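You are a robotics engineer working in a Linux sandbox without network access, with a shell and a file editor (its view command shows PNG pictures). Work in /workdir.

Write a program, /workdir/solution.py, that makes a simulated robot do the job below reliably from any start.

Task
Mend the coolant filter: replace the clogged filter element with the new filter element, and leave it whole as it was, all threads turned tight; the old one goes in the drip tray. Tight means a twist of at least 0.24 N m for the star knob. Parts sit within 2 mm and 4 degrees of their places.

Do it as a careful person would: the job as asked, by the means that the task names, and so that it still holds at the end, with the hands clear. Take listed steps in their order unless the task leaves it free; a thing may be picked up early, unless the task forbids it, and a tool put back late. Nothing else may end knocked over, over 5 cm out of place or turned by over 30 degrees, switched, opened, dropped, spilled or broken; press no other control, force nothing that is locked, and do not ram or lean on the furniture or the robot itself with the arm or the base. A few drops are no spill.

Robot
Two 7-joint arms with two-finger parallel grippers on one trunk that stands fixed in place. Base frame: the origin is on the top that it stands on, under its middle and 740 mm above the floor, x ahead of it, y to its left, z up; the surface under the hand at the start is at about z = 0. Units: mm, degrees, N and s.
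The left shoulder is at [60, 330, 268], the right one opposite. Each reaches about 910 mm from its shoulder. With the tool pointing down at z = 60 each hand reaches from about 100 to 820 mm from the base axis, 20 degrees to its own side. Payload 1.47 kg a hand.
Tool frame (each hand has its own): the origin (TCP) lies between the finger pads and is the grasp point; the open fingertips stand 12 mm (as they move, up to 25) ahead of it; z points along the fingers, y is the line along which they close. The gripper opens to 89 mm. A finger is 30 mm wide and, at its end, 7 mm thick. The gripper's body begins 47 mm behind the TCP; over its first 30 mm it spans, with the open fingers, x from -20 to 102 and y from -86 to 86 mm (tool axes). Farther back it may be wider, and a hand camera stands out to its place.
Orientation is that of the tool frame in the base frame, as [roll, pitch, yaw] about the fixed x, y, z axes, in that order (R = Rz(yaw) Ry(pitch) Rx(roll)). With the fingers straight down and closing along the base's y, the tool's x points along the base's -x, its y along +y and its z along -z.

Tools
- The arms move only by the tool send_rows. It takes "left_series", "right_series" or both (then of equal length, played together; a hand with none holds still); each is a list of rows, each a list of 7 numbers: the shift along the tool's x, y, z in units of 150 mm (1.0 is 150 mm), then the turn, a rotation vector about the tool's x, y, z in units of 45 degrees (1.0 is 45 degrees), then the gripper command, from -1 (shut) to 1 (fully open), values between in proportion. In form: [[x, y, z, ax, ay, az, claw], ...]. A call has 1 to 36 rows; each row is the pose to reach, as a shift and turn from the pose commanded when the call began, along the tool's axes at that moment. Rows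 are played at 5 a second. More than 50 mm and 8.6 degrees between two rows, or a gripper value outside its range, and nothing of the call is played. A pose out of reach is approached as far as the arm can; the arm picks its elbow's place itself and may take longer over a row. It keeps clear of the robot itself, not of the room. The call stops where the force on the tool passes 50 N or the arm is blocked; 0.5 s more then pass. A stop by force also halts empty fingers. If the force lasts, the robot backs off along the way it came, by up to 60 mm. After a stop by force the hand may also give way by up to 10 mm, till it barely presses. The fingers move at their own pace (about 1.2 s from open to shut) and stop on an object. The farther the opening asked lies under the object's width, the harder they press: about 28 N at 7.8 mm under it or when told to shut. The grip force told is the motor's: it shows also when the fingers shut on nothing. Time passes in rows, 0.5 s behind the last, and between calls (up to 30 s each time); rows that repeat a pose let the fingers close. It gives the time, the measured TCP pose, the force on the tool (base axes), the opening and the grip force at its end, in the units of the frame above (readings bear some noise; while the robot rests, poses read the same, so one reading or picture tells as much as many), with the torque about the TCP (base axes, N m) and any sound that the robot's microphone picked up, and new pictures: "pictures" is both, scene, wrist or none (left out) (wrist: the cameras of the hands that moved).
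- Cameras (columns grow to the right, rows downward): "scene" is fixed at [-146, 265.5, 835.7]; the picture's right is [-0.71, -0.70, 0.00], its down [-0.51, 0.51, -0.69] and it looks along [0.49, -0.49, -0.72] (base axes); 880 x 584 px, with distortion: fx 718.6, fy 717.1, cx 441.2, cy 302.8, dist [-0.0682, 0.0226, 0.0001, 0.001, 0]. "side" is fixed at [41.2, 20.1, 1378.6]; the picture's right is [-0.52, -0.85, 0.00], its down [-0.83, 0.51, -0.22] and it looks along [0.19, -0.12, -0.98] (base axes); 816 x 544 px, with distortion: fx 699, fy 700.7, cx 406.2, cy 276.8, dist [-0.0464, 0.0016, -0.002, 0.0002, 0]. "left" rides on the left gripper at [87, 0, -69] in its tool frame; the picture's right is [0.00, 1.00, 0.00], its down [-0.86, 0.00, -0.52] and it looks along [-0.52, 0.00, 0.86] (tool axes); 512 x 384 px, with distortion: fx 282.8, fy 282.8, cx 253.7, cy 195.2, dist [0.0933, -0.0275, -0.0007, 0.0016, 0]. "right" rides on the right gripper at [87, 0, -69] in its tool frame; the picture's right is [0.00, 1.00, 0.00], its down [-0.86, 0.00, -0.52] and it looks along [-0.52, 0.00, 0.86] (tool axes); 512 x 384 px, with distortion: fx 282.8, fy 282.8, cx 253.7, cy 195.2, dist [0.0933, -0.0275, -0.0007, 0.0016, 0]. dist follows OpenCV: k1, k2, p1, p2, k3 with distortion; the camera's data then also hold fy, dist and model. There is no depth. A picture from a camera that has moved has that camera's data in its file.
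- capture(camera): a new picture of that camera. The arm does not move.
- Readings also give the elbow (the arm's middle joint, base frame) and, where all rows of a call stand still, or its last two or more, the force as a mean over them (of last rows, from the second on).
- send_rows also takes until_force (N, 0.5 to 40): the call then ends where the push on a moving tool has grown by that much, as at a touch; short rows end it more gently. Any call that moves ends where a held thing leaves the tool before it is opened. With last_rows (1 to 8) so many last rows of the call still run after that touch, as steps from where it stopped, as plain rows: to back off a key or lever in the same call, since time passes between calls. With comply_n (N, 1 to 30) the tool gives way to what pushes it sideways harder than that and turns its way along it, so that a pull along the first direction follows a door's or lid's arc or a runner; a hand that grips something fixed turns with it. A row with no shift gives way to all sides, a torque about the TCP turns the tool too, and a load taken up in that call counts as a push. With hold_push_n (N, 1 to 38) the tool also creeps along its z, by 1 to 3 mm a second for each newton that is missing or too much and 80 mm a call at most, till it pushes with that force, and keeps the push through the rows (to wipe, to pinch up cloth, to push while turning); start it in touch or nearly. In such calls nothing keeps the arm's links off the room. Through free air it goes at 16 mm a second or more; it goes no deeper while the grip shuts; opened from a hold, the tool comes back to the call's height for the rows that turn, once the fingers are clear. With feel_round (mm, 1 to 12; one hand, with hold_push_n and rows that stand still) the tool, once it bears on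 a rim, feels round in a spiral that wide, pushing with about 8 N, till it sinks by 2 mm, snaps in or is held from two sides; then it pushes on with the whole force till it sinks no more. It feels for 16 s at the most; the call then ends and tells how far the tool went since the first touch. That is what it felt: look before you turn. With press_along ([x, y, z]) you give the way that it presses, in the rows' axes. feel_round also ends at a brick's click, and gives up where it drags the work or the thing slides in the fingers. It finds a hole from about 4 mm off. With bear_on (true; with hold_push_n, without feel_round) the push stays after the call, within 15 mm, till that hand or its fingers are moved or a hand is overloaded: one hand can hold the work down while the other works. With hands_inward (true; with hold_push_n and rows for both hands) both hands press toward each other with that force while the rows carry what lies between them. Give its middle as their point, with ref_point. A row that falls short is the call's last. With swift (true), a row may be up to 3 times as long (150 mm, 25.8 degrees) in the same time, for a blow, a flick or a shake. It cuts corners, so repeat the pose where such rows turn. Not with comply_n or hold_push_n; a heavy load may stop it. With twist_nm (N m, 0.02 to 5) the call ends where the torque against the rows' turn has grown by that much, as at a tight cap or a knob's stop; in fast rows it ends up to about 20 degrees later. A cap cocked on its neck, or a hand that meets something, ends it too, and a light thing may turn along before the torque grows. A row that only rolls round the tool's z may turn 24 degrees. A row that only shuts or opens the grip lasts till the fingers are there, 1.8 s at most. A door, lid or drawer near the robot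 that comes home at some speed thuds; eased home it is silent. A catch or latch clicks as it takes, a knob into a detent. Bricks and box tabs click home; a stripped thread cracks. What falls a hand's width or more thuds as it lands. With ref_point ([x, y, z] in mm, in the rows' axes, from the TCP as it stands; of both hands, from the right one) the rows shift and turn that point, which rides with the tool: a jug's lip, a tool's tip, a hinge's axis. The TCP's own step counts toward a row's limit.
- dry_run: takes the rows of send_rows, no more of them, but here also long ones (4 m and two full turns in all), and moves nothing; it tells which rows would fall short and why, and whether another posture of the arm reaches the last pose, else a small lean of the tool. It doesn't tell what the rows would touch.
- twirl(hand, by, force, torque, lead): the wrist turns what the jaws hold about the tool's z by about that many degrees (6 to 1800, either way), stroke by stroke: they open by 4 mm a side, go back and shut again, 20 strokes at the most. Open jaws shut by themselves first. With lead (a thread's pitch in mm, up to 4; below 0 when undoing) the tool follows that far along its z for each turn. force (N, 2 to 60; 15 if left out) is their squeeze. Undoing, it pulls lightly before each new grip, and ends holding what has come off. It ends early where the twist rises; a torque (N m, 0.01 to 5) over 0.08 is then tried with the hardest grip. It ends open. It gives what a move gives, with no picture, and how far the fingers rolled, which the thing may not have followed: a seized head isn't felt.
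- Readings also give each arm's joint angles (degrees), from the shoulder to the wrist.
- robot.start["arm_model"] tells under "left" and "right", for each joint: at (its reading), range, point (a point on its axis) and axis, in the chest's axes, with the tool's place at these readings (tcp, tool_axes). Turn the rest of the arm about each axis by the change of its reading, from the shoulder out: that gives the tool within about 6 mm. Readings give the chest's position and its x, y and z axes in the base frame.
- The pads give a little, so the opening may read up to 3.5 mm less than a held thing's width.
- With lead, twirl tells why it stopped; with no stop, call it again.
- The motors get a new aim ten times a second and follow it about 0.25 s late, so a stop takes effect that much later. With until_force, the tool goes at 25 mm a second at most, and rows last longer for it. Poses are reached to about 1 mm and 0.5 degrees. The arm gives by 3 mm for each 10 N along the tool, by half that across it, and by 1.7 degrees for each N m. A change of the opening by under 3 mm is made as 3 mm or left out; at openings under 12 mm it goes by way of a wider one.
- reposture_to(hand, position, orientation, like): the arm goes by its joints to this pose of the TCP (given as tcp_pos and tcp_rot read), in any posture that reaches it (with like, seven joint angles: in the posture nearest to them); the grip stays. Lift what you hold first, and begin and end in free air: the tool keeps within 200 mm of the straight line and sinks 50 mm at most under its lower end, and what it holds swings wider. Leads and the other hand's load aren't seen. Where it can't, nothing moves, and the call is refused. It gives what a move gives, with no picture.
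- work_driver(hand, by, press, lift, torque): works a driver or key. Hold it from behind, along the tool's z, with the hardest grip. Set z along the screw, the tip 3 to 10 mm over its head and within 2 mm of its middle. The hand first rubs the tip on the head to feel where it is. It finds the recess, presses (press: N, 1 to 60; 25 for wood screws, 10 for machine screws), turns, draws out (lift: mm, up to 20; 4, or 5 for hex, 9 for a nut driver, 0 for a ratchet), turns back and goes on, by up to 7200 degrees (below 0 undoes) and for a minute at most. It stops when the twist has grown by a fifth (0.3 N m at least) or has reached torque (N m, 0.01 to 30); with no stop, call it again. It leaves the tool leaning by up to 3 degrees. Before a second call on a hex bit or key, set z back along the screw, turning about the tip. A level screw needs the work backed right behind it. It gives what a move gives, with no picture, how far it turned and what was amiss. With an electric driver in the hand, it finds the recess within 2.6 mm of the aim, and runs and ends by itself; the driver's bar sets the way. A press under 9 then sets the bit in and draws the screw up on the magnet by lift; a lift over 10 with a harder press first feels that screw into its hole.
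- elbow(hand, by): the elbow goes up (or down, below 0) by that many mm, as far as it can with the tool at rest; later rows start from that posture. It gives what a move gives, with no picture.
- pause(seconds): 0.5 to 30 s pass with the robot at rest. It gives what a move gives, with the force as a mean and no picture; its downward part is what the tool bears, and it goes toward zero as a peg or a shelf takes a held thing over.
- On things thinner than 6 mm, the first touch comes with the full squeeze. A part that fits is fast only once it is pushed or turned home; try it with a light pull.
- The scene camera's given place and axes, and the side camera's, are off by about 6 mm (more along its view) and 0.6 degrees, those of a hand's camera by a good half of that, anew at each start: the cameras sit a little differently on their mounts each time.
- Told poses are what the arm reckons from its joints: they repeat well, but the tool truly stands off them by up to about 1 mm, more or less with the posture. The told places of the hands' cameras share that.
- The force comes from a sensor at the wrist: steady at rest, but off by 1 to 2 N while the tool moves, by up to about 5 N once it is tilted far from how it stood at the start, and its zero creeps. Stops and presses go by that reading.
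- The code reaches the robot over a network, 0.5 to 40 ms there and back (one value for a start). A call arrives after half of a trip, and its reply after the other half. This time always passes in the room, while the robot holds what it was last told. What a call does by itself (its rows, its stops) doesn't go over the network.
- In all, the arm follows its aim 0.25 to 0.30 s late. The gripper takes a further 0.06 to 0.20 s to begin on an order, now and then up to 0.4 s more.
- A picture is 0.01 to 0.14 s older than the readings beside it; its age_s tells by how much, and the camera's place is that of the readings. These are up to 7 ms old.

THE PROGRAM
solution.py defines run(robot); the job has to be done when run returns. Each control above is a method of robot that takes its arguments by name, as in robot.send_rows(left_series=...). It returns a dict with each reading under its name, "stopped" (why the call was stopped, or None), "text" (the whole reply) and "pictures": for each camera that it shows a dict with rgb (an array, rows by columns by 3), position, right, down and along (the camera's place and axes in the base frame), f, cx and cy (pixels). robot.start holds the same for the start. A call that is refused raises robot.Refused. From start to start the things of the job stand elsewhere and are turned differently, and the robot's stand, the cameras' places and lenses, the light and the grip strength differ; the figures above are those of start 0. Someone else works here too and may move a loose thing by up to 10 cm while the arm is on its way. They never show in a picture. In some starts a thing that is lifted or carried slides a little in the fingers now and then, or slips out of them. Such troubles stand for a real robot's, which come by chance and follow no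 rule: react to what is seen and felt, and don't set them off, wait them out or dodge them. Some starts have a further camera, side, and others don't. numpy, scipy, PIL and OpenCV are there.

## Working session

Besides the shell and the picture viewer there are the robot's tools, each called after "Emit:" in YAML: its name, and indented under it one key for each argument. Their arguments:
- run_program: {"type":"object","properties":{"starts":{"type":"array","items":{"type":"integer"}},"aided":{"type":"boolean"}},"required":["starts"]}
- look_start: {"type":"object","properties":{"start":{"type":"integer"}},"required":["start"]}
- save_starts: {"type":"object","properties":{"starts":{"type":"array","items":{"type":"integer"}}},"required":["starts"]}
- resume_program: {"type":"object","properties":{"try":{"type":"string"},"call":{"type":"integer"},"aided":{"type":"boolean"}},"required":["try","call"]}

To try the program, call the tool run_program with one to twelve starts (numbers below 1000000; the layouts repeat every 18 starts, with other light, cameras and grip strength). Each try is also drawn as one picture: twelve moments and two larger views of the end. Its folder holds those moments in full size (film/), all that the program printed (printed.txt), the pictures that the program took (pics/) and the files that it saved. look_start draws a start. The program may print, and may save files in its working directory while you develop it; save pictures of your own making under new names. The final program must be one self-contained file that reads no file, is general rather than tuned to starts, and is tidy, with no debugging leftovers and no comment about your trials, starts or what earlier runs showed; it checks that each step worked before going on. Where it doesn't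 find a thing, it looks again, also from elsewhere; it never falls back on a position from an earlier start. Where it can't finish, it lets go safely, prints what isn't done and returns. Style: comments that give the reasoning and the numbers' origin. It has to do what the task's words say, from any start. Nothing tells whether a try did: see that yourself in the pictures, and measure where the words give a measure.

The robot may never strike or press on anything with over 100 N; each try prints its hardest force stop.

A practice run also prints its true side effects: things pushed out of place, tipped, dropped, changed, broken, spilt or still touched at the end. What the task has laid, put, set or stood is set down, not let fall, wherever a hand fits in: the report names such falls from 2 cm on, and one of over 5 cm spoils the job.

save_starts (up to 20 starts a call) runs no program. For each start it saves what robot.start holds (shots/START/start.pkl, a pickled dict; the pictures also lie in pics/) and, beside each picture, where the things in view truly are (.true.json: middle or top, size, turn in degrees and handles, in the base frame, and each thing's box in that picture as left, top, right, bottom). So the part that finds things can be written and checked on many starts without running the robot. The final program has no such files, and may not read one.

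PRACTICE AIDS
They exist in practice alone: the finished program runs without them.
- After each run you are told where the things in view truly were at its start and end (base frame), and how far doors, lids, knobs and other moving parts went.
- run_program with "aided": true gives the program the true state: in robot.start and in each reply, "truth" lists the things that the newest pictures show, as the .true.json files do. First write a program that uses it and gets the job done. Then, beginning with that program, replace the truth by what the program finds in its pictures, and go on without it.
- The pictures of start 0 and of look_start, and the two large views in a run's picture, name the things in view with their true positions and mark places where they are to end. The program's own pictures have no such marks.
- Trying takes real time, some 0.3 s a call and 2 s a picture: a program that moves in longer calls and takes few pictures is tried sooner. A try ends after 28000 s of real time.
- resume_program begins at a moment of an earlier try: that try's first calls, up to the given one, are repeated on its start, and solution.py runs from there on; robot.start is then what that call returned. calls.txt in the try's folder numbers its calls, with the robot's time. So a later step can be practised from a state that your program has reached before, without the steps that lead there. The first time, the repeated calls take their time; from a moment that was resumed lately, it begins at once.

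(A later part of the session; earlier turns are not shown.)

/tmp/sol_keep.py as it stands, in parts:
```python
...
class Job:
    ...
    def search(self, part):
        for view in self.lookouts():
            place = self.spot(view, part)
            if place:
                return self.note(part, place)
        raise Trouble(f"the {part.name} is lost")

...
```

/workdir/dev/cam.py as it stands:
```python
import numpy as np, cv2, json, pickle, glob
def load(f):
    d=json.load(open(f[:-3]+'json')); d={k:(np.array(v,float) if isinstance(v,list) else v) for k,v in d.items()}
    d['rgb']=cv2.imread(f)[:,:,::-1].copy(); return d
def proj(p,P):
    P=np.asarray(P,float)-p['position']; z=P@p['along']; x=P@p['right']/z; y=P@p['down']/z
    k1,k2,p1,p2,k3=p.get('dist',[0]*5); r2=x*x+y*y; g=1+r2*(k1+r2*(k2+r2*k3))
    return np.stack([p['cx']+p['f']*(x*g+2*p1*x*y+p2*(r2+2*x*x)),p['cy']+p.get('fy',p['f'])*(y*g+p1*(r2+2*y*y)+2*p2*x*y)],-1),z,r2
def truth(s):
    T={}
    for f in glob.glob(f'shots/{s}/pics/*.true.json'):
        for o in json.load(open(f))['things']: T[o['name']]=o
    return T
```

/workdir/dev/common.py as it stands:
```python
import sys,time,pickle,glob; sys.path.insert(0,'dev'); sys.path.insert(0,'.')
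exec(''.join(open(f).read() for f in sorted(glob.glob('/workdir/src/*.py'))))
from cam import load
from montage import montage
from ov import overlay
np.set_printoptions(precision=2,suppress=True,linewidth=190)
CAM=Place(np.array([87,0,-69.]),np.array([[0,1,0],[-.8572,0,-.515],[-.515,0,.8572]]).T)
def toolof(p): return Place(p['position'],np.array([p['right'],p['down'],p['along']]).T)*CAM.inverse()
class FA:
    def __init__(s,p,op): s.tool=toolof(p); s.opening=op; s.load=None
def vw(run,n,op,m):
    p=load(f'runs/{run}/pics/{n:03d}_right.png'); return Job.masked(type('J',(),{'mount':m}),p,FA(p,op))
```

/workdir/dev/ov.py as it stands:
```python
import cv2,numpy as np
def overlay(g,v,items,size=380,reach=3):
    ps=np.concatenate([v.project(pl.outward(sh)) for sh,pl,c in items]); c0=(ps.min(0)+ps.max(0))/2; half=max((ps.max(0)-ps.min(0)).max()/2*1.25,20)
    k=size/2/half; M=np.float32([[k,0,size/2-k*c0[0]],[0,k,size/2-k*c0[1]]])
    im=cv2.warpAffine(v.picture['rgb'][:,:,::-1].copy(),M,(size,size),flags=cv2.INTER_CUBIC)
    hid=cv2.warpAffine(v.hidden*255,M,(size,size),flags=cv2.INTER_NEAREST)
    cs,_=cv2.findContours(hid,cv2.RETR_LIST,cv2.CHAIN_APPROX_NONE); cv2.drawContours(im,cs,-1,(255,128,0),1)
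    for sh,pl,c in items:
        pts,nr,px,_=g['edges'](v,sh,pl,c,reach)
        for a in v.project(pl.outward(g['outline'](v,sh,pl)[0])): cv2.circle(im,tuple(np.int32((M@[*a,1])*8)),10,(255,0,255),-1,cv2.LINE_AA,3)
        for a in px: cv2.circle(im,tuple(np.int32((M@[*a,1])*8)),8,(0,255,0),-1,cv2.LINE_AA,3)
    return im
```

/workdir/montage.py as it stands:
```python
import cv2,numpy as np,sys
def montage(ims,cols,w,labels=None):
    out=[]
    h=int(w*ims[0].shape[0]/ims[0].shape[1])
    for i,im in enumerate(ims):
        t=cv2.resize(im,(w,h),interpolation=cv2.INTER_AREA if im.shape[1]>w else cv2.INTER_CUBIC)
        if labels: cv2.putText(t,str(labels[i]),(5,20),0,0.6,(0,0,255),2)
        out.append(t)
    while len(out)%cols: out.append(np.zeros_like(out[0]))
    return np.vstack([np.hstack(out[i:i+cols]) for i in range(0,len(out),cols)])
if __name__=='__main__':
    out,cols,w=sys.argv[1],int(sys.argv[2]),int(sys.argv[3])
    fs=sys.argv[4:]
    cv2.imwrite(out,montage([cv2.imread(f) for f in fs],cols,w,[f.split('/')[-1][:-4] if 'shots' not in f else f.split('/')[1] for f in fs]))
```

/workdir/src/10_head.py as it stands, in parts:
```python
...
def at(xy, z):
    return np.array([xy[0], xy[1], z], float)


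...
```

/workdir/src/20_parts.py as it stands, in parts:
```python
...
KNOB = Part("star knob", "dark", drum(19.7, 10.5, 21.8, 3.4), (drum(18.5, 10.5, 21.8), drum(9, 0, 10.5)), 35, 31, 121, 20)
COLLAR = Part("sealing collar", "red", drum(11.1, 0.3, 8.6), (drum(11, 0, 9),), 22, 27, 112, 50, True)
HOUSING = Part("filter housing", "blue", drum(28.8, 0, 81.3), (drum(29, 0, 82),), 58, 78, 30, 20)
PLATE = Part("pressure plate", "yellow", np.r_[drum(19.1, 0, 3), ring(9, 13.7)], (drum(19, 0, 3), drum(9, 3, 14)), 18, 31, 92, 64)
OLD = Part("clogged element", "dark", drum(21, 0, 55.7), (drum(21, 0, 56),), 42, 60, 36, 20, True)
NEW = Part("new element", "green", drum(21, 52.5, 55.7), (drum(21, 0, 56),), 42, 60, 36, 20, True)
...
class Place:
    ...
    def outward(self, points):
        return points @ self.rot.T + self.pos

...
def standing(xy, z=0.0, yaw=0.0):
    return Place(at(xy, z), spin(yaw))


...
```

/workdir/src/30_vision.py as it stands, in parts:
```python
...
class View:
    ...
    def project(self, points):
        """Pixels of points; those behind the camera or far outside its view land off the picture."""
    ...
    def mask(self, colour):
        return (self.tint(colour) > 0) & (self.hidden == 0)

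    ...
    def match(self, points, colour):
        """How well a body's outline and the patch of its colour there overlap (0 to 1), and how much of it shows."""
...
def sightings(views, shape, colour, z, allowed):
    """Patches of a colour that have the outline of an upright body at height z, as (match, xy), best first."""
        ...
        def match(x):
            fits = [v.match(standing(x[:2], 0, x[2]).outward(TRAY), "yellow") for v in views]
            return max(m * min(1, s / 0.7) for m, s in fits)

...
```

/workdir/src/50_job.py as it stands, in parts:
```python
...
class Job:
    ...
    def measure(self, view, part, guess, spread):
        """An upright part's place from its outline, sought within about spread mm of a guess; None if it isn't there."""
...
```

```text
 bring_over ([230.8  38.8 128. ]) (0) (0) 30 = P(231.1 38.1 158.5 y60 t0.0)  q[ 68  -9  -3 134   0  55   6]
  #257 send_rows t633 P(230.3 39.7 160.2 y60 t0.2) op 34.5 F [-1.9  1.4 -1.8] stopped in row 10 TOUCH  
  #258 send_rows t635 P(230.3 39.7 160.2 y60 t0.3) op 34.5 F [-1.8  2.8 -0.4] stopped in row 4 TOUCH  
 lower P(231.1 38.1 158.5 y60 t0.0) = 1.70 
 #259 twirl t664 P(230.1 39.6 160.0 y60 t0.5) op 51.2 F [0.3 0.  0. ]  ['fingers rolled: 360.0', 'strokes: 4'] [ 52  -7  13 136   1  51   4]
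 #260 twirl t696 P(229.9 39.4 158.8 y60 t0.7) op 51.2 F [0.2 0.3 0.2]  ['fingers rolled: 360.0', 'strokes: 4'] [ 44  -7  21 136   2  50   4]
 #261 twirl t726 P(230.5 40.1 157.8 y60 t0.4) op 51.2 F [0.5 0.3 0.2]  ['fingers rolled: 360.0', 'strokes: 4'] [ 40  -7  25 136   3  50   3]
 #262 twirl t757 P(230.5 39.7 156.6 y59 t0.6) op 51.2 F [0.1 0.1 0.2]  ['fingers rolled: 360.0', 'strokes: 4'] [ 38  -7  28 136   4  50   4]
 #263 twirl t788 P(230.4 40.2 155.4 y59 t0.4) op 51.2 F [ 0.3 -0.1  0.3]  ['fingers rolled: 360.0', 'strokes: 4'] [ 36  -7  29 136   4  50   3]
 #264 twirl t814 P(230.4 39.4 154.7 y117 t1.3) op 51.2 F [0.1 0.1 0.1] the twist at the wrist rose to the torque asked for ['fingers rolled: 176.0', 'strokes: 4'] [ 39  -7  27 137   2  49 -53]
 > tighten call 264
   twists [0.37, 0.35, 0.41, 0.4, 0.62] [0.72, 0.58, 0.69, 0.63, 0.6, 0.53] op 34.8
      MOVED star knob [230.0, 40.0, 132.0] tilt 0 [120. 109.  11.]
 seen_on_rod () KNOB = True P(230.8 38.8 119.0 y0 t0.0)
Done: the new element is in, the knob is tight and the clogged element is in the tray.
cpu 17

start 14: the program ran to its end; ended at 1264 s after 288 calls; force stops 0; side effects: none; picture: runs/020_start14/film.png
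truly, at the start (base frame, mm): new filter element middle [132.0, -69.0, 28.0], turned 150.0 degrees; filter housing middle [80.0, 190.0, 71.0], turned -90.0 degrees; sealing collar middle [80.0, 190.0, 116.0], turned -90.0 degrees; star knob middle [80.0, 190.0, 132.0], turned -90.0 degrees; tray top [270.0, -286.0, 4.0], turned -69.0 degrees; leaflet middle [314.0, 316.0, 133.0], turned -87.0 degrees; drip tray middle [270.0, -286.0, 15.0], turned -69.0 degrees
truly, at the end (base frame, mm): new filter element middle [80.0, 190.0, 64.0], turned 91.0 degrees; filter housing middle [80.0, 190.0, 71.0], turned -78.0 degrees; star knob middle [80.0, 190.0, 132.0], turned -64.0 degrees; clogged filter element middle [262.0, -288.0, 32.0], turned -5.0 degrees; tray top [270.0, -286.0, 4.0], turned -69.0 degrees; leaflet middle [314.0, 316.0, 133.0], turned -87.0 degrees
190.5 139.1 y-80 t0.4)  q[ 86  13   1 109   0  58 168]
  #229 send_rows t827 P(81.1 190.9 141.8 y-80 t0.3) op 22.0 F [-0.6  0.9 -0.3] stopped in row 18 TOUCH  
  #230 send_rows t829 P(81.1 191.0 139.4 y-80 t0.3) op 22.0 F [-0.9 -0.3  0.7] stopped in row 6 TOUCH  
 lower P(81.7 190.5 139.1 y-80 t0.4) 26 = 0.26 
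 let_go = P(80.4 191.5 112.3 y-40 t0.3) 
      MOVED sealing collar [80.0, 190.0, 117.0] tilt 0 [161.  82.   5.]
 seen_on_rod () COLLAR = True P(81.1 190.9 112.0 y0 t0.0)
Screwing the star knob tight
> pick KNOB call 233
 reach_for KNOB = None P(290.1 -58.6 0.0 y-0 t0.0) q[ 50   3   0 153   0  24 -10] lean -0
> screw_on call 244
 bring_over ([ 81.1 190.9 128. ]) (0) (0) 30 = P(81.4 190.5 159.0 y-80 t0.1)  q[ 85  12   3 109   0  59 168]
  #250 send_rows t858 P(81.2 188.1 159.2 y-80 t0.1) op 34.4 F [ 0.  -3.3  1.4] stopped in row 10 TOUCH  
 lower P(81.4 190.5 159.0 y-80 t0.1) = 0.17 
 #251 twirl t920 P(81.7 189.6 160.0 y-20 t0.5) op 51.2 F [ 0.  -0.1  0.2]  ['fingers rolled: 360.0', 'strokes: 7'] [ 71  14  18 112  -6  55 112]
 #252 twirl t983 P(80.6 190.5 158.8 y-61 t0.4) op 51.2 F [ 0.3 -0.4  0.2]  ['fingers rolled: 281.0', 'strokes: 7'] [ 40  22  53 111 -21  58 163]
 #253 elbow t984 P(80.4 190.4 158.4 y-61 t0.3) op 51.2 F [ 0.3 -0.3  0.5]   [ 56  17  34 111 -12  56 157]
 #254 twirl t1049 P(81.2 189.9 158.5 y-62 t0.4) op 51.6 F [ 0.3 -0.3  0.3]  ['fingers rolled: 241.0', 'strokes: 7'] [ 30  28  65 110 -30  60 170]
 #255 elbow t1050 P(81.3 189.9 158.8 y-62 t0.5) op 51.6 F [ 0.2 -0.3  0.4]   [ 44  19  47 111 -16  56 161]
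 #256 twirl t1107 P(81.1 189.6 158.4 y-62 t0.5) op 51.2 F [ 0.2 -0.3  0.5]  ['fingers rolled: 360.0', 'strokes: 6'] [ 56  16  34 112 -11  55 157]
 #257 twirl t1163 P(81.1 189.2 156.2 y-62 t0.8) op 51.2 F [ 0.2 -0.4  0.5]  ['fingers rolled: 360.0', 'strokes: 6'] [ 62  15  27 113  -9  54 156]
 #258 twirl t1220 P(80.6 190.0 155.5 y-62 t1.3) op 51.2 F [ 0.6 -0.5  0.3]  ['fingers rolled: 360.0', 'strokes: 6'] [ 66  15  24 112  -9  54 156]
 #259 twirl t1241 P(80.4 190.2 155.9 y-36 t1.0) op 52.0 F [ 0.3 -0.6  0.2] the twist at the wrist rose to the torque asked for ['fingers rolled: 9.0', 'strokes: 2'] [ 63  15  27 112 -10  54 131]
 > tighten call 259
   twists [0.36, 0.38, 0.39, 0.52] [0.8, 0.68, 0.59, 0.44, 0.43, 0.19] op 38.4
      MOVED star knob [80.0, 190.0, 132.0] tilt 0 [290. -60.  11.]
 seen_on_rod () KNOB = True P(81.1 190.9 119.0 y0 t0.0)
Done: the new element is in, the knob is tight and the clogged element is in the tray.
cpu 18

start 15: the program ran to its end; ended at 697 s after 254 calls; force stops 0; side effects: none; picture: runs/020_start15/film.png
truly, at the start (base frame, mm): new filter element middle [200.0, -134.0, 28.0], turned -22.0 degrees; filter housing middle [180.0, -10.0, 71.0], turned -90.0 degrees; sealing collar middle [180.0, -10.0, 116.0], turned -90.0 degrees; star knob middle [180.0, -10.0, 132.0], turned -90.0 degrees; tray top [472.0, -241.0, 4.0], turned -136.0 degrees; leaflet middle [491.0, 124.0, 133.0], turned -86.0 degrees; drip tray middle [472.0, -241.0, 15.0], turned -136.0 degrees
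truly, at the end (base frame, mm): new filter element middle [180.0, -10.0, 64.0], turned -22.0 degrees; filter housing middle [180.0, -10.0, 71.0], turned -68.0 degrees; star knob middle [180.0, -10.0, 132.0], turned 61.0 degrees; clogged filter element middle [476.0, -244.0, 32.0], turned 170.0 degrees; tray top [472.0, -241.0, 4.0], turned -136.0 degrees; leaflet middle [491.0, 124.0, 133.0], turned -86.0 degrees; drip tray middle [472.0, -241.0, 15.0], turned -136.0 degrees
72 P(180.7 -8.6 138.7 y60 t0.4) op 21.6 F [ 0.5 -0.6  0.7] stopped in row 3 TOUCH  
 lower P(180.6 -8.7 139.1 y60 t0.2) 16 = -0.40 
 let_go = P(181.2 -9.3 111.6 y0 t0.4) 
      MOVED sealing collar [180.0, -10.0, 117.0] tilt 0 [309.  50.   5.]
 seen_on_rod () COLLAR = True P(180.1 -8.5 112.0 y0 t0.0)
Screwing the star knob tight
> pick KNOB call 192
 reach_for KNOB = None P(310.4 -68.4 0.0 y60 t0.0) q[ 46   4   0 151   0  25 -14] lean 0
> screw_on call 203
 bring_over ([180.1  -8.5 128. ]) (0) (0) 30 = P(179.8 -9.1 159.0 y60 t0.0)  q[ 67 -22   2 146   1  57   8]
  #208 send_rows t495 P(180.9 -9.7 160.6 y60 t0.1) op 34.5 F [ 2.  -1.4 -0.1] stopped in row 10 TOUCH  
  #209 send_rows t496 P(180.6 -9.6 159.5 y60 t0.4) op 34.5 F [ 3.3 -2.4  1.1] stopped in row 4 TOUCH  
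 lower P(179.8 -9.1 159.0 y60 t0.0) = 0.48 
 #210 twirl t516 P(180.5 -11.1 158.4 y-120 t0.1) op 51.3 F [ 0.4 -0.3  0.1]  ['fingers rolled: 360.0', 'strokes: 3'] [ 14 -32  53 147  31  58 165]
 #211 elbow t517 P(180.5 -11.0 158.9 y-120 t0.1) op 51.3 F [ 0.3 -0.2 -0.4]   [ 26 -27  42 148  22  54 172]
 #212 twirl t545 P(180.8 -10.7 157.8 y-120 t0.1) op 51.3 F [ 0.4 -0.2 -0.2]  ['fingers rolled: 360.0', 'strokes: 3'] [ 14 -32  53 147  30  58 165]
 #213 elbow t546 P(180.7 -10.7 157.8 y-120 t0.0) op 51.3 F [ 0.2 -0.5 -0.1]   [ 22 -28  46 148  24  55 170]
 #214 twirl t575 P(181.4 -9.6 157.4 y-121 t0.4) op 51.3 F [ 0.3 -0.4  0. ]  ['fingers rolled: 360.0', 'strokes: 3'] [ 14 -32  53 147  31  57 165]
 #215 elbow t576 P(181.2 -9.6 157.4 y-121 t0.4) op 51.3 F [ 0.2 -0.4  0.2]   [ 19 -29  48 148  26  55 168]
 #216 twirl t605 P(181.4 -9.7 156.1 y-121 t0.3) op 51.3 F [ 0.5 -0.4  0.4]  ['fingers rolled: 360.0', 'strokes: 3'] [ 13 -33  54 147  32  57 165]
 #217 elbow t606 P(181.4 -9.7 156.1 y-121 t0.3) op 51.3 F [ 0.5 -0.3  0.2]   [ 18 -30  50 148  28  55 168]
 #218 twirl t635 P(181.2 -8.5 155.4 y-121 t0.2) op 51.3 F [ 0.3 -0.3  0. ]  ['fingers rolled: 360.0', 'strokes: 3'] [ 12 -33  56 147  32  58 165]
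 #219 twirl t670 P(180.7 -10.2 154.6 y44 t0.3) op 51.3 F [ 0.6 -0.4  0. ] the twist at the wrist rose to the torque asked for ['fingers rolled: 193.0', 'strokes: 4'] [ 41 -22  28 149  12  51  15]
 > tighten call 219
   twists [0.3, 0.34, 0.35, 0.4, 0.48] [0.65, 0.73, 0.26, 0.42, 0.46, 0.34] op 34.7
      MOVED star knob [180.0, -10.0, 132.0] tilt 0 [310. -70.  11.]
 seen_on_rod () KNOB = True P(180.1 -8.5 119.0 y0 t0.0)
Done: the new element is in, the knob is tight and the clogged element is in the tray.
cpu 13

start 17: the program ran to its end; ended at 1049 s after 451 calls; force stops 0; side effects: none; picture: runs/020_start17/film.png
truly, at the start (base frame, mm): new filter element middle [230.0, -129.0, 28.0], turned 137.0 degrees; filter housing middle [276.0, -233.0, 71.0], turned -45.0 degrees; sealing collar middle [276.0, -233.0, 116.0], turned -45.0 degrees; star knob middle [276.0, -233.0, 132.0], turned -45.0 degrees; tray top [735.0, -401.0, 4.0], turned -47.0 degrees; leaflet middle [412.0, -35.0, 133.0], turned -41.0 degrees
truly, at the end (base frame, mm): new filter element middle [276.0, -233.0, 64.0], turned 74.0 degrees; filter housing middle [276.0, -233.0, 71.0], turned -14.0 degrees; sealing collar middle [276.0, -233.0, 117.0], turned -56.0 degrees; star knob middle [276.0, -233.0, 132.0], turned 9.0 degrees; tray top [735.0, -401.0, 4.0], turned -47.0 degrees; leaflet middle [412.0, -35.0, 133.0], turned -41.0 degrees
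.9 -380.6 28.7 y-0 t11.1) op 39.5 F [0.7 0.8 1. ] stopped in row 12 TOUCH  
 lower P(404.5 -380.6 30.2 y0 t11.1) = -1.46 
 let_go = P(400.4 -380.0 -1.4 y180 t0.0) 
> pick KNOB call 391
      SEEN star knob [400.0, -381.0, 11.0] tilt 0 None
 ! reach_for Trouble the star knob has been moved
! pick Trouble the star knob has been moved
> pick KNOB call 394
 reach_for KNOB = None P(400.6 -381.3 0.0 y31 t0.0) q[ -9   1   1 155   0  24  20] lean 0
> screw_on call 403
 bring_over ([ 275.4 -233.1  128. ]) (0) (0) 30 = P(275.2 -233.2 158.8 y20 t0.0)  q[ 24 -48   0 162   1  67   4]
  #407 send_rows t847 P(275.7 -233.3 159.9 y20 t0.6) op 34.3 F [1.7 1.3 0.1] stopped in row 9 TOUCH  
 lower P(275.2 -233.2 158.8 y20 t0.0) = 1.08 
 #408 twirl t867 P(276.2 -232.7 158.2 y-160 t0.2) op 51.2 F [1.  0.7 0.6]  ['fingers rolled: 360.0', 'strokes: 3'] [-16 -57  39 164  34  70 154]
 #409 elbow t868 P(276.2 -232.7 157.9 y-160 t0.3) op 51.2 F [1.1 0.8 0.8]   [  5 -48  20 166  17  62 170]
 #410 twirl t898 P(276.3 -232.7 156.8 y-160 t0.2) op 51.2 F [1.1 0.6 0.6]  ['fingers rolled: 360.0', 'strokes: 3'] [-13 -56  37 164  32  68 157]
 #411 elbow t899 P(276.5 -232.6 156.9 y-160 t0.2) op 51.2 F [1.2 0.7 0.5]   [  2 -49  22 166  19  62 169]
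 #412 twirl t928 P(275.8 -232.8 155.7 y-160 t0.3) op 51.2 F [1.2 0.6 0.5]  ['fingers rolled: 360.0', 'strokes: 3'] [-14 -56  37 164  32  68 157]
 #413 elbow t929 P(275.8 -232.8 155.6 y-160 t0.2) op 51.2 F [1.3 0.5 0.6]   [  0 -50  25 166  21  63 167]
 #414 twirl t959 P(276.0 -232.9 155.2 y-160 t0.2) op 51.2 F [1.1 0.4 0.7]  ['fingers rolled: 360.0', 'strokes: 3'] [-14 -55  37 164  32  68 157]
 #415 elbow t960 P(275.9 -232.9 155.1 y-160 t0.2) op 51.2 F [1.  0.4 0.8]   [ -3 -50  28 165  24  64 165]
 #416 twirl t989 P(276.7 -232.7 154.2 y-161 t0.4) op 51.2 F [1.1 0.6 0.5]  ['fingers rolled: 360.0', 'strokes: 3'] [-14 -55  37 164  32  68 157]
 #417 elbow t990 P(276.8 -232.7 154.1 y-161 t0.4) op 51.2 F [1.2 0.6 0.7]   [ -6 -51  30 165  26  64 163]
 #418 twirl t1025 P(276.4 -233.0 153.8 y-10 t0.9) op 51.2 F [1.3 0.7 0.6] the twist at the wrist rose to the torque asked for ['fingers rolled: 202.0', 'strokes: 4'] [ 21 -45   3 166   3  59  31]
 > tighten call 418
   twists [0.41, 0.3, 0.27, 0.53] [0.67, 0.59, 0.53, 0.47, 0.46, 0.47] op 34.8
      MOVED star knob [276.0, -233.0, 132.0] tilt 0 [ 400. -381.   11.]
 seen_on_rod () KNOB = True P(275.4 -233.1 119.0 y0 t0.0)
Done: the new element is in, the knob is tight and the clogged element is in the tray.
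cpu 27

start 4: the program ran to its end; ended at 767 s after 270 calls; force stops 0; side effects: none; picture: runs/020_start4/film.png
truly, at the start (base frame, mm): new filter element middle [337.0, 109.0, 28.0], turned -145.0 degrees; filter housing middle [180.0, 190.0, 71.0], turned -90.0 degrees; star knob middle [180.0, 190.0, 132.0], turned -90.0 degrees; tray top [444.0, -237.0, 4.0], turned -93.0 degrees; leaflet middle [516.0, 246.0, 133.0], turned -86.0 degrees; drip tray middle [444.0, -237.0, 15.0], turned -93.0 degrees
truly, at the end (base frame, mm): new filter element middle [180.0, 190.0, 64.0], turned -163.0 degrees; filter housing middle [180.0, 190.0, 71.0], turned -90.0 degrees; star knob middle [180.0, 190.0, 132.0], turned 75.0 degrees; clogged filter element middle [442.0, -237.0, 32.0], turned -130.0 degrees; tray top [444.0, -237.0, 4.0], turned -93.0 degrees; leaflet middle [516.0, 246.0, 133.0], turned -86.0 degrees
 189.9 138.7 y60 t0.0)  q[ 74  15   3 107  -1  59  18]
  #213 send_rows t529 P(179.3 189.5 154.1 y60 t0.1) op 21.6 F [ 0.4 -0.1  0.6] stopped in row 10 TOUCH  
  #214 send_rows t530 P(179.2 189.4 153.9 y60 t0.1) op 21.6 F [ 0.3 -0.2  0.4] stopped in row 4 TOUCH  
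 lower P(179.3 189.9 138.7 y60 t0.0) 26 = 15.18 
 #215 send_rows t535 P(179.4 188.0 138.7 y60 t0.4) op 21.6 F [0.4 1.  1. ] stopped in row 2 (right hand): it sank and bears again, or is held from two sides ['the right tool went since the first touch: [0.1, -1.7, -15.1]'] 
  #216 send_rows t536 P(179.5 188.0 138.6 y60 t0.4) op 21.6 F [0.5 0.6 0.7] stopped in row 3 TOUCH  
 lower P(179.4 188.0 138.7 y60 t0.0) 16 = -0.12 
 let_go = P(179.3 188.6 111.9 y-1 t0.4) 
      MOVED sealing collar [180.0, 189.0, 117.0] tilt 0 [321. 231.   5.]
 seen_on_rod () COLLAR = True P(179.2 190.5 112.0 y0 t0.0)
Screwing the star knob tight
> pick KNOB call 219
 reach_for KNOB = None P(219.4 20.6 0.0 y0 t0.0) q[ 65   8   0 146   0  26   6] lean 0
> screw_on call 230
 bring_over ([179.2 190.5 128. ]) (0) (0) 30 = P(179.7 190.2 158.9 y60 t0.2)  q[ 75  14   2 106  -1  60  17]
  #235 send_rows t561 P(180.0 189.8 158.8 y60 t0.1) op 34.3 F [ 0.6 -0.6  0.2] stopped in row 10 TOUCH  
 lower P(179.7 190.2 158.9 y60 t0.2) = -0.11 
 #236 twirl t592 P(180.4 190.0 157.0 y60 t0.9) op 51.2 F [0.6 0.1 0.2]  ['fingers rolled: 360.0', 'strokes: 4'] [ 62  17  16 108  -4  56  20]
 #237 twirl t623 P(180.6 190.3 156.7 y59 t0.7) op 51.2 F [0.7 0.  0.3]  ['fingers rolled: 360.0', 'strokes: 4'] [ 56  18  23 108  -8  56  23]
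 #238 twirl t654 P(181.0 190.2 156.5 y59 t0.9) op 51.2 F [0.3 0.4 0.2]  ['fingers rolled: 360.0', 'strokes: 4'] [ 52  18  27 108  -9  56  24]
 #239 twirl t685 P(180.3 190.1 155.6 y59 t0.9) op 51.2 F [0.1 0.1 0.5]  ['fingers rolled: 360.0', 'strokes: 4'] [ 50  19  29 108 -10  56  25]
 #240 twirl t716 P(180.7 190.2 154.7 y58 t1.4) op 51.2 F [0.3 0.  0.3]  ['fingers rolled: 360.0', 'strokes: 4'] [ 49  19  30 108 -10  56  25]
 #241 twirl t743 P(180.9 190.3 154.8 y116 t1.8) op 51.7 F [ 0.2 -0.1  0.1] the twist at the wrist rose to the torque asked for ['fingers rolled: 166.0', 'strokes: 4'] [ 42  21  39 107 -14  58 -30]
 > tighten call 241
   twists [0.33, 0.4, 0.37, 0.49] [0.8, 0.44, 0.64, 0.3, 0.27, 0.49] op 34.9
      MOVED star knob [180.0, 190.0, 132.0] tilt 0 [221.  20.  11.]
 seen_on_rod () KNOB = True P(179.2 190.5 119.0 y0 t0.0)
Done: the new element is in, the knob is tight and the clogged element is in the tray.
cpu 17

start 9: the program ran to its end; ended at 723 s after 236 calls; force stops 0; side effects: none; picture: runs/020_start9/film.png
truly, at the start (base frame, mm): new filter element middle [100.0, -136.0, 28.0], turned 125.0 degrees; filter housing middle [180.0, -10.0, 71.0], turned -90.0 degrees; sealing collar middle [180.0, -10.0, 116.0], turned -90.0 degrees; star knob middle [180.0, -10.0, 132.0], turned -90.0 degrees; tray top [459.0, -401.0, 4.0], turned -66.0 degrees; leaflet middle [522.0, 75.0, 133.0], turned -87.0 degrees; drip tray middle [459.0, -401.0, 15.0], turned -66.0 degrees
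truly, at the end (base frame, mm): new filter element middle [180.0, -10.0, 64.0], turned 105.0 degrees; filter housing middle [180.0, -10.0, 71.0], turned -90.0 degrees; sealing collar middle [180.0, -10.0, 117.0], turned -90.0 degrees; star knob middle [180.0, -10.0, 132.0], turned -108.0 degrees; clogged filter element middle [456.0, -404.0, 32.0], turned -149.0 degrees; tray top [459.0, -401.0, 4.0], turned -66.0 degrees; leaflet middle [522.0, 75.0, 133.0], turned -87.0 degrees
ows t507 P(179.0 -11.9 138.9 y60 t0.4) op 21.6 F [-0.2  0.4  0.6] stopped in row 2 (right hand): it sank and bears again, or is held from two sides ['the right tool went since the first touch: [-1.0, -1.1, -15.1]'] 
  #178 send_rows t508 P(179.1 -11.4 138.9 y60 t0.4) op 21.6 F [0.1 0.1 0.8] stopped in row 3 TOUCH  
 lower P(179.0 -11.9 139.0 y60 t0.1) 16 = -0.06 
 let_go = P(179.3 -11.4 112.0 y-0 t0.1) 
      MOVED sealing collar [180.0, -10.0, 117.0] tilt 0 [311.  71.   5.]
 seen_on_rod () COLLAR = True P(179.3 -11.3 112.0 y0 t0.0)
Screwing the star knob tight
> pick KNOB call 181
 reach_for KNOB = None P(320.7 -59.9 0.0 y1 t0.0) q[ 48   6  -2 149   0  25 -15] lean -0
> screw_on call 192
 bring_over ([179.3 -11.3 128. ]) (0) (0) 30 = P(179.2 -10.3 159.5 y60 t0.0)  q[ 72 -23  -2 146  -1  57  10]
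  #198 send_rows t533 P(179.8 -9.9 159.3 y60 t0.1) op 34.3 F [0.6 0.7 0.4] stopped in row 10 TOUCH  
 lower P(179.2 -10.3 159.5 y60 t0.0) = -0.22 
 #199 twirl t553 P(180.1 -9.6 158.1 y-120 t0.2) op 51.3 F [-0.1  0.2  0.1]  ['fingers rolled: 360.0', 'strokes: 3'] [ 13 -32  54 147  31  58 165]
 #200 elbow t554 P(180.0 -9.7 158.0 y-120 t0.2) op 51.3 F [0.1 0.3 0.3]   [ 24 -27  44 148  23  54 171]
 #201 twirl t583 P(179.8 -10.7 157.8 y-120 t0.3) op 51.3 F [0.2 0.2 0.1]  ['fingers rolled: 360.0', 'strokes: 3'] [ 14 -33  53 148  31  58 165]
 #202 elbow t584 P(179.9 -10.8 157.7 y-120 t0.2) op 51.3 F [0.2 0.  0.3]   [ 22 -28  46 148  24  55 170]
 #203 twirl t613 P(179.8 -9.9 156.2 y-120 t0.4) op 51.3 F [0.1 0.  0.3]  ['fingers rolled: 360.0', 'strokes: 3'] [ 14 -33  54 148  31  57 165]
 #204 elbow t614 P(179.6 -9.7 156.6 y-120 t0.4) op 51.3 F [0.3 0.  0. ]   [ 19 -29  49 148  26  55 169]
 #205 twirl t643 P(179.7 -9.8 155.3 y-120 t0.3) op 51.3 F [0.1 0.1 0.1]  ['fingers rolled: 360.0', 'strokes: 3'] [ 13 -33  55 147  31  57 165]
 #206 twirl t672 P(179.8 -9.8 154.9 y-120 t0.2) op 51.3 F [0.2 0.1 0. ]  ['fingers rolled: 360.0', 'strokes: 3'] [ 10 -35  56 147  34  59 162]
 #207 twirl t698 P(179.9 -9.7 154.2 y-67 t0.3) op 51.3 F [ 0.1 -0.1  0.4] the twist at the wrist rose to the torque asked for ['fingers rolled: 138.0', 'strokes: 3'] [ 20 -28  48 148  26  55 116]
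 > tighten call 207
   twists [0.31, 0.35, 0.41, 0.48] [0.87, 0.66, 0.27, 0.3, 0.35, 0.43] op 34.8
      MOVED star knob [180.0, -10.0, 132.0] tilt 0 [321. -59.  11.]
 seen_on_rod () KNOB = True P(179.3 -11.3 119.0 y0 t0.0)
Done: the new element is in, the knob is tight and the clogged element is in the tray.
cpu 12
```

```bash
cd /workdir && cat > dev/brief.sh <<'EOF'
#!/bin/bash
# troubles of a run in brief
for d in "$@"; do f=$d/log.txt; [ -f $f ] || f=$d/printed.txt; echo "== $d"; grep -E "^ *(! [a-z_]+ |locate|   find_pose|   REFUSED|Not done|Traceback|INJ)|left the tool|force on the tool passed|blocked" $f | grep -vE "^! pick" | cut -c1-${W:-170} | head -${N:-30}; done
EOF
chmod +x dev/brief.sh; N=7 dev/brief.sh runs/020_start6;  dev/brief.sh runs/020_start{11,12,17,14,10,15,4}; grep -A14 "> discard" runs/020_start6/printed.txt | cut -c1-200; grep -A9 "> discard" runs/020_start11/printed.txt | cut -c1-200
```

```text
== runs/020_start6
 ! bring_over Lost the pressure plate slipped out
! park Lost the pressure plate slipped out
   find_pose 1 4 views [292.5 -27.9] (0.86 P(291.8 -29.8 1.6 y72 t11.1)) 
locate PLATE = None P(291.8 -29.8 1.6 y72 t11.1) mid [292.2 -28.5   8.5] az 72 TRUE pressure [291, -30, 7]/-66/0
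 ! bring_over Lost the clogged element slipped out
! discard Lost the clogged element slipped out
   find_pose 2 4 views [283.4 -97.4] (0.75 P(263.4 -92.4 -0.6 y30 t1.3)) 
== runs/020_start11
   find_pose 1 4 views [290.4  13. ] (0.83 P(289.6 12.0 -0.8 y130 t0.1)) 
locate PLATE = None P(289.6 12.0 0.0 y0 t0.0) mid [289.6  12.    7. ] az 0 TRUE pressure [290, 12, 7]/-73/0
 ! reach_for Lost the pressure plate is not where it was
   find_pose 2 4 views [290.4  13.4] (0.84 P(289.6 11.6 -0.6 y24 t0.1)) 
locate PLATE = None P(289.6 11.6 0.0 y0 t0.0) mid [289.6  11.6   7. ] az 0 TRUE pressure [290, 12, 7]/-73/0
== runs/020_start12
   find_pose 1 4 views [ 230.3 -124. ] (0.84 P(235.9 -121.0 -0.4 y-27 t2.7)) 
locate NEW = None P(234.7 -120.4 0.0 y0 t0.0) mid [ 234.7 -120.4   28. ] az 0 TRUE new eleme[234, -119, 28]/-56/0
   find_pose 2 4 views [ 325.3 -164.4] (0.86 P(323.5 -165.9 -0.9 y54 t0.0)) 
locate PLATE = None P(323.5 -165.9 0.0 y0 t0.0) mid [ 323.5 -165.9    7. ] az 0 TRUE pressure [323, -164, 7]/-86/0
== runs/020_start17
! park Lost the filter housing may not stand as it should
   find_pose 1 4 views [ 485.5 -369. ] (0.92 P(494.4 -329.7 28.5 y-107 t89.8)) holes 0.58 0.05
locate HOUSING = None P(494.4 -329.7 28.5 y-107 t89.8) mid [ 482.3 -368.8   28.4] az -107 TRUE housing[483, -369, 29]/162/90
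! park Lost the filter housing may not stand as it should
   find_pose 2 4 views [ 423.  -368.8] (0.93 P(428.6 -370.3 -1.1 y38 t0.0)) holes 0.76 0.15
locate HOUSING = None P(428.6 -370.3 0.0 y0 t0.0) mid [ 428.6 -370.3   41. ] az 0 TRUE housing[430, -371, 41]/-34/0
 ! reach_for Trouble the star knob has been moved
 ! reach_for Lost the star knob is not where it was
   find_pose 3 4 views [ 413.  -321.8] (0.87 P(418.5 -325.4 27.1 y-23 t25.7)) 
locate KNOB = None P(418.5 -325.4 27.1 y-23 t25.7) mid [ 414.1 -323.5   17.3] az 157 TRUE star knob[411, -322, 11]/-7/0
 ! bring_over Lost the star knob slipped out
! park Lost the star knob slipped out
   find_pose 4 4 views [ 506.2 -382.6] (0.91 P(505.5 -382.3 22.4 y-167 t3.1)) 
locate KNOB = None P(505.5 -382.3 22.4 y-167 t3.1) mid [ 504.9 -382.5   11.5] az -167 TRUE 
   REFUSED reposture_to it found no way there; nothing moved
 ! bring_over NoRoom the right arm would meet the robot
! park Lost the star knob may not stand as it should
   find_pose 5 4 views [ 401.5 -379.9] (0.91 P(400.3 -379.6 22.2 y-163 t1.6)) 
locate KNOB = None P(400.3 -379.6 22.2 y-163 t1.6) mid [ 400.  -379.7   11.3] az -163 TRUE star knob[399, -380, 11]/-68/180
 ! lower Lost the star knob slipped out
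! park Lost the star knob slipped out
   find_pose 6 4 views [ 423.1 -349.6] (0.91 P(422.0 -348.9 21.9 y-160 t2.4)) 
locate KNOB = None P(422.0 -348.9 21.9 y-160 t2.4) mid [ 421.6 -349.1   11. ] az -160 TRUE 
   find_pose 7 4 views [ 397.3 -357.2] (0.91 P(395.9 -357.2 22.1 y-172 t2.3)) 
locate KNOB = None P(395.9 -357.2 22.1 y-172 t2.3) mid [ 395.5 -357.3   11.2] az -172 TRUE 
 ! bring_over Lost the star knob slipped out
! park Lost the star knob slipped out
   find_pose 8 4 views [ 485.5 -372.4] (0.88 P(476.1 -367.2 6.1 y-27 t51.2)) 
locate KNOB = None P(476.1 -367.2 6.1 y-27 t51.2) mid [ 483.7 -371.    12.9] az -27 TRUE star knob[484, -371, 14]/-25/51
 ! reach_for Trouble the star knob has been moved
== runs/020_start14
! park Lost the filter housing may not stand as it should
   find_pose 1 4 views [206.4   6.8] (0.92 P(209.4 13.3 -1.5 y-8 t0.2)) holes 0.71 0.15
locate HOUSING = None P(209.6 13.2 0.0 y0 t0.0) mid [209.6  13.2  41. ] az 0 TRUE housing[209, 12, 41]/83/0
== runs/020_start10
 ! reach_for Lost the fingers met something on their way to the new element
   find_pose 1 4 views [ 533.8 -193.7] (0.91 P(540.2 -197.7 -0.2 y13 t2.0)) 
locate NEW = None P(539.3 -197.9 0.0 y0 t0.0) mid [ 539.3 -197.9   28. ] az 0 TRUE new eleme[538, -198, 28]/140/0
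== runs/020_start15
== runs/020_start4
   REFUSED reposture_to it found no way there; nothing moved
   find_pose 1 4 views [258.9  61.9] (0.83 P(267.7 65.4 -0.1 y-7 t2.5)) 
locate NEW = None P(266.5 65.5 0.0 y0 t0.0) mid [266.5  65.5  28. ] az 0 TRUE new eleme[266, 66, 28]/-144/0
> discard call 105
 ! bring_over Lost the clogged element slipped out
! discard Lost the clogged element slipped out
> locate OLD call 107
      MOVED clogged filter element [262.0, -93.0, 28.0] tilt 0 [180. -60.  64.]
   find_pose 2 4 views [283.4 -97.4] (0.75 P(263.4 -92.4 -0.6 y30 t1.3)) 
locate OLD = None P(262.8 -92.8 0.0 y0 t0.0) mid [262.8 -92.8  28. ] az 0 TRUE clogged e[262, -93, 28]/-129/0
> pick OLD call 118
 ! reach_for Lost the clogged element is not where it was
! pick Lost the clogged element is not where it was
> locate OLD call 121
   find_pose 3 4 views [247.9 -86.1] (0.65 P(263.1 -93.3 -0.8 y9 t0.5)) 
locate OLD = None P(262.9 -93.3 0.0 y0 t0.0) mid [262.9 -93.3  28. ] az 0 TRUE clogged e[262, -93, 28]/-129/0
> pick OLD call 132
 ! reach_for Lost the clogged element is not where it was
> discard call 106
 bring_over ([ 373.3 -470.8    4. ]) (0) (0 10 -10 20) 90 = P(373.2 -470.6 64.0 y60 t0.0)  q[-22 -19  -2 149  -1  50 -84]
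  #113 send_rows t335 P(373.7 -470.5 64.1 y60 t0.3) op 41.6 F [ 0.1 -0.1  0.4] stopped in row 11 TOUCH  
 lower P(373.2 -470.6 64.0 y60 t0.0) = 0.06 
 let_go = P(373.5 -470.7 4.1 y20 t0.2) 
      SEEN clogged filter element [381.0, -458.0, 32.0] tilt 0 None
      MOVED drip tray [365.0, -464.0, 15.0] tilt 0 [ 377. -464.   15.]
Fitting the new element
> pick NEW call 116
 reach_for NEW = None P(218.2 -236.8 0.0 y-0 t0.0) q[ 24 -37   0 179  10  46  37] lean 10
```

```bash
cd /workdir && cat > dev/t_sp2.py <<'EOF'
exec(open('dev/common.py').read())
import re
P={'KNOB':KNOB,'COLLAR':COLLAR,'HOUSING':HOUSING,'PLATE':PLATE,'OLD':OLD,'NEW':NEW}
ims=[];lab=[]
for R,name,xy in (('020_start6','OLD',(262.8,-92.8)),('020_start11','PLATE',(289.6,12)),('020_start17','KNOB',(411,-322)),('020_start12','NEW',(235,-121)),('020_start12','PLATE',(323.5,-165)),('020_start4','NEW',(266,66))):
    log=open(f'runs/{R}/printed.txt').read(); part=P[name]
    m=np.array(eval(re.search(r'calibrate = None P\(.*?\)(\[.*?\])',log).group(1)))
    for f in sorted(glob.glob(f'runs/{R}/pics/*_right.png'))[9:]:
        n=int(f.split('/')[-1][:3]); t=toolof(load(f))
        if np.linalg.norm(t.xy-xy)<(8 if R!='020_start4' else 100) and abs(t.pos[2]-part.grip-90)<3:
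            v=vw(R,n,max(part.width+20,2*part.radius+6),m); s=sightings([v],part.mark,part.colour,0,lambda v,p:np.linalg.norm(p[:2]-xy)<60)
            r=Job.measure(None,v,part,standing(xy),10)
            print(R,name,n,[(round(a,2),(b-xy).round().tolist()) for a,b in s[:2]],'measure',r and r.xy-xy,'match',v.match(standing(xy).outward(part.mark),part.colour))
            p=np.clip(v.project(at(xy,part.height/2))[0].astype(int),90,[420,290]); im=v.picture['rgb'][:,:,::-1].copy()
            cs,_=cv2.findContours(np.uint8(v.mask(part.colour)),cv2.RETR_LIST,cv2.CHAIN_APPROX_NONE); cv2.drawContours(im,cs,-1,(255,0,255),1)
            ims.append(im[p[1]-90:p[1]+90,p[0]-90:p[0]+90]); lab.append(R[9:]+name); break
cv2.imwrite('v/a.png',montage(ims,6,220,lab))
EOF
python3 dev/t_sp2.py; grep -B4 "find_pose [12] " runs/020_start12/printed.txt | grep -v "^ *SEEN" | cut -c1-130; grep -B3 -A1 REFUSED runs/020_start4/printed.txt | cut -c1-150;  grep -B4 "find_pose 1 " runs/020_start4/printed.txt | cut -c1-130
```

```text
020_start6 OLD 144 [(np.float64(0.59), [12.0, -4.0])] measure [-1.48  0.75] match (np.float64(0.5905703175631886), np.float64(1.028232829543362))
020_start11 PLATE 160 [(np.float64(0.79), [-1.0, 2.0])] measure [ 0.71 -0.49] match (np.float64(0.8737908797789037), np.float64(1.0360852774860692))
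020_start17 KNOB 272 [(np.float64(0.83), [4.0, 1.0])] measure [ 0.19 -0.25] match (np.float64(0.7823290453622207), np.float64(1.031166212413035))
020_start12 NEW 134 [(np.float64(0.75), [2.0, -1.0]), (np.float64(0.09), [25.0, 23.0])] measure [ 0.8  -2.45] match (np.float64(0.6925485284909205), np.float64(1.0330274564746609))
020_start12 PLATE 209 [(np.float64(0.79), [2.0, 1.0])] measure [-0.31 -0.44] match (np.float64(0.8815347721822542), np.float64(1.0385872571900103))
020_start4 NEW 143 [] measure None match (np.float64(0.0), np.float64(0.9934258997869533))
 reach_for NEW = None P(235.7 -123.6 0.0 y-0 t0.0) q[ 51 -19  -2 168  -1  30  10] lean -0
! pick Lost the new element slipped out
> locate NEW call 123
      MOVED new filter element [234.0, -119.0, 28.0] tilt 0 [ 236. -122.   28.]
   find_pose 1 4 views [ 230.3 -124. ] (0.84 P(235.9 -121.0 -0.4 y-27 t2.7)) 
--
 reach_for PLATE = None P(331.0 -170.3 0.0 y-0 t0.0) q[ 31  -4   0 161   0  23 -29] lean -0
! pick Lost the pressure plate slipped out
> locate PLATE call 169
      MOVED pressure plate [323.0, -164.0, 7.0] tilt 0 [ 331. -168.    7.]
   find_pose 2 4 views [ 325.3 -164.4] (0.86 P(323.5 -165.9 -0.9 y54 t0.0)) 
Finding the things
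> survey call 0
   REFUSED reposture_to it found no way there; nothing moved
survey = None P(175.3 188.9 0.0 y0 t0.0)P(440.5 -236.8 0.0 y-2 t0.0)P(346.8 111.9 0.0 y0 t0.0)P(515.0 245.0 0.0 y4 t0.0)
      MOVED new filter element [266.0, 66.0, 28.0] tilt 0 [337. 109.  28.]
 reach_for NEW = None P(336.0 109.0 0.0 y-0 t0.0) q[ 57  23   1 117   0  40  -2] lean -0
! pick Lost the fingers did not close on the new element
> locate NEW call 128
   find_pose 1 4 views [258.9  61.9] (0.83 P(267.7 65.4 -0.1 y-7 t2.5)) 
```

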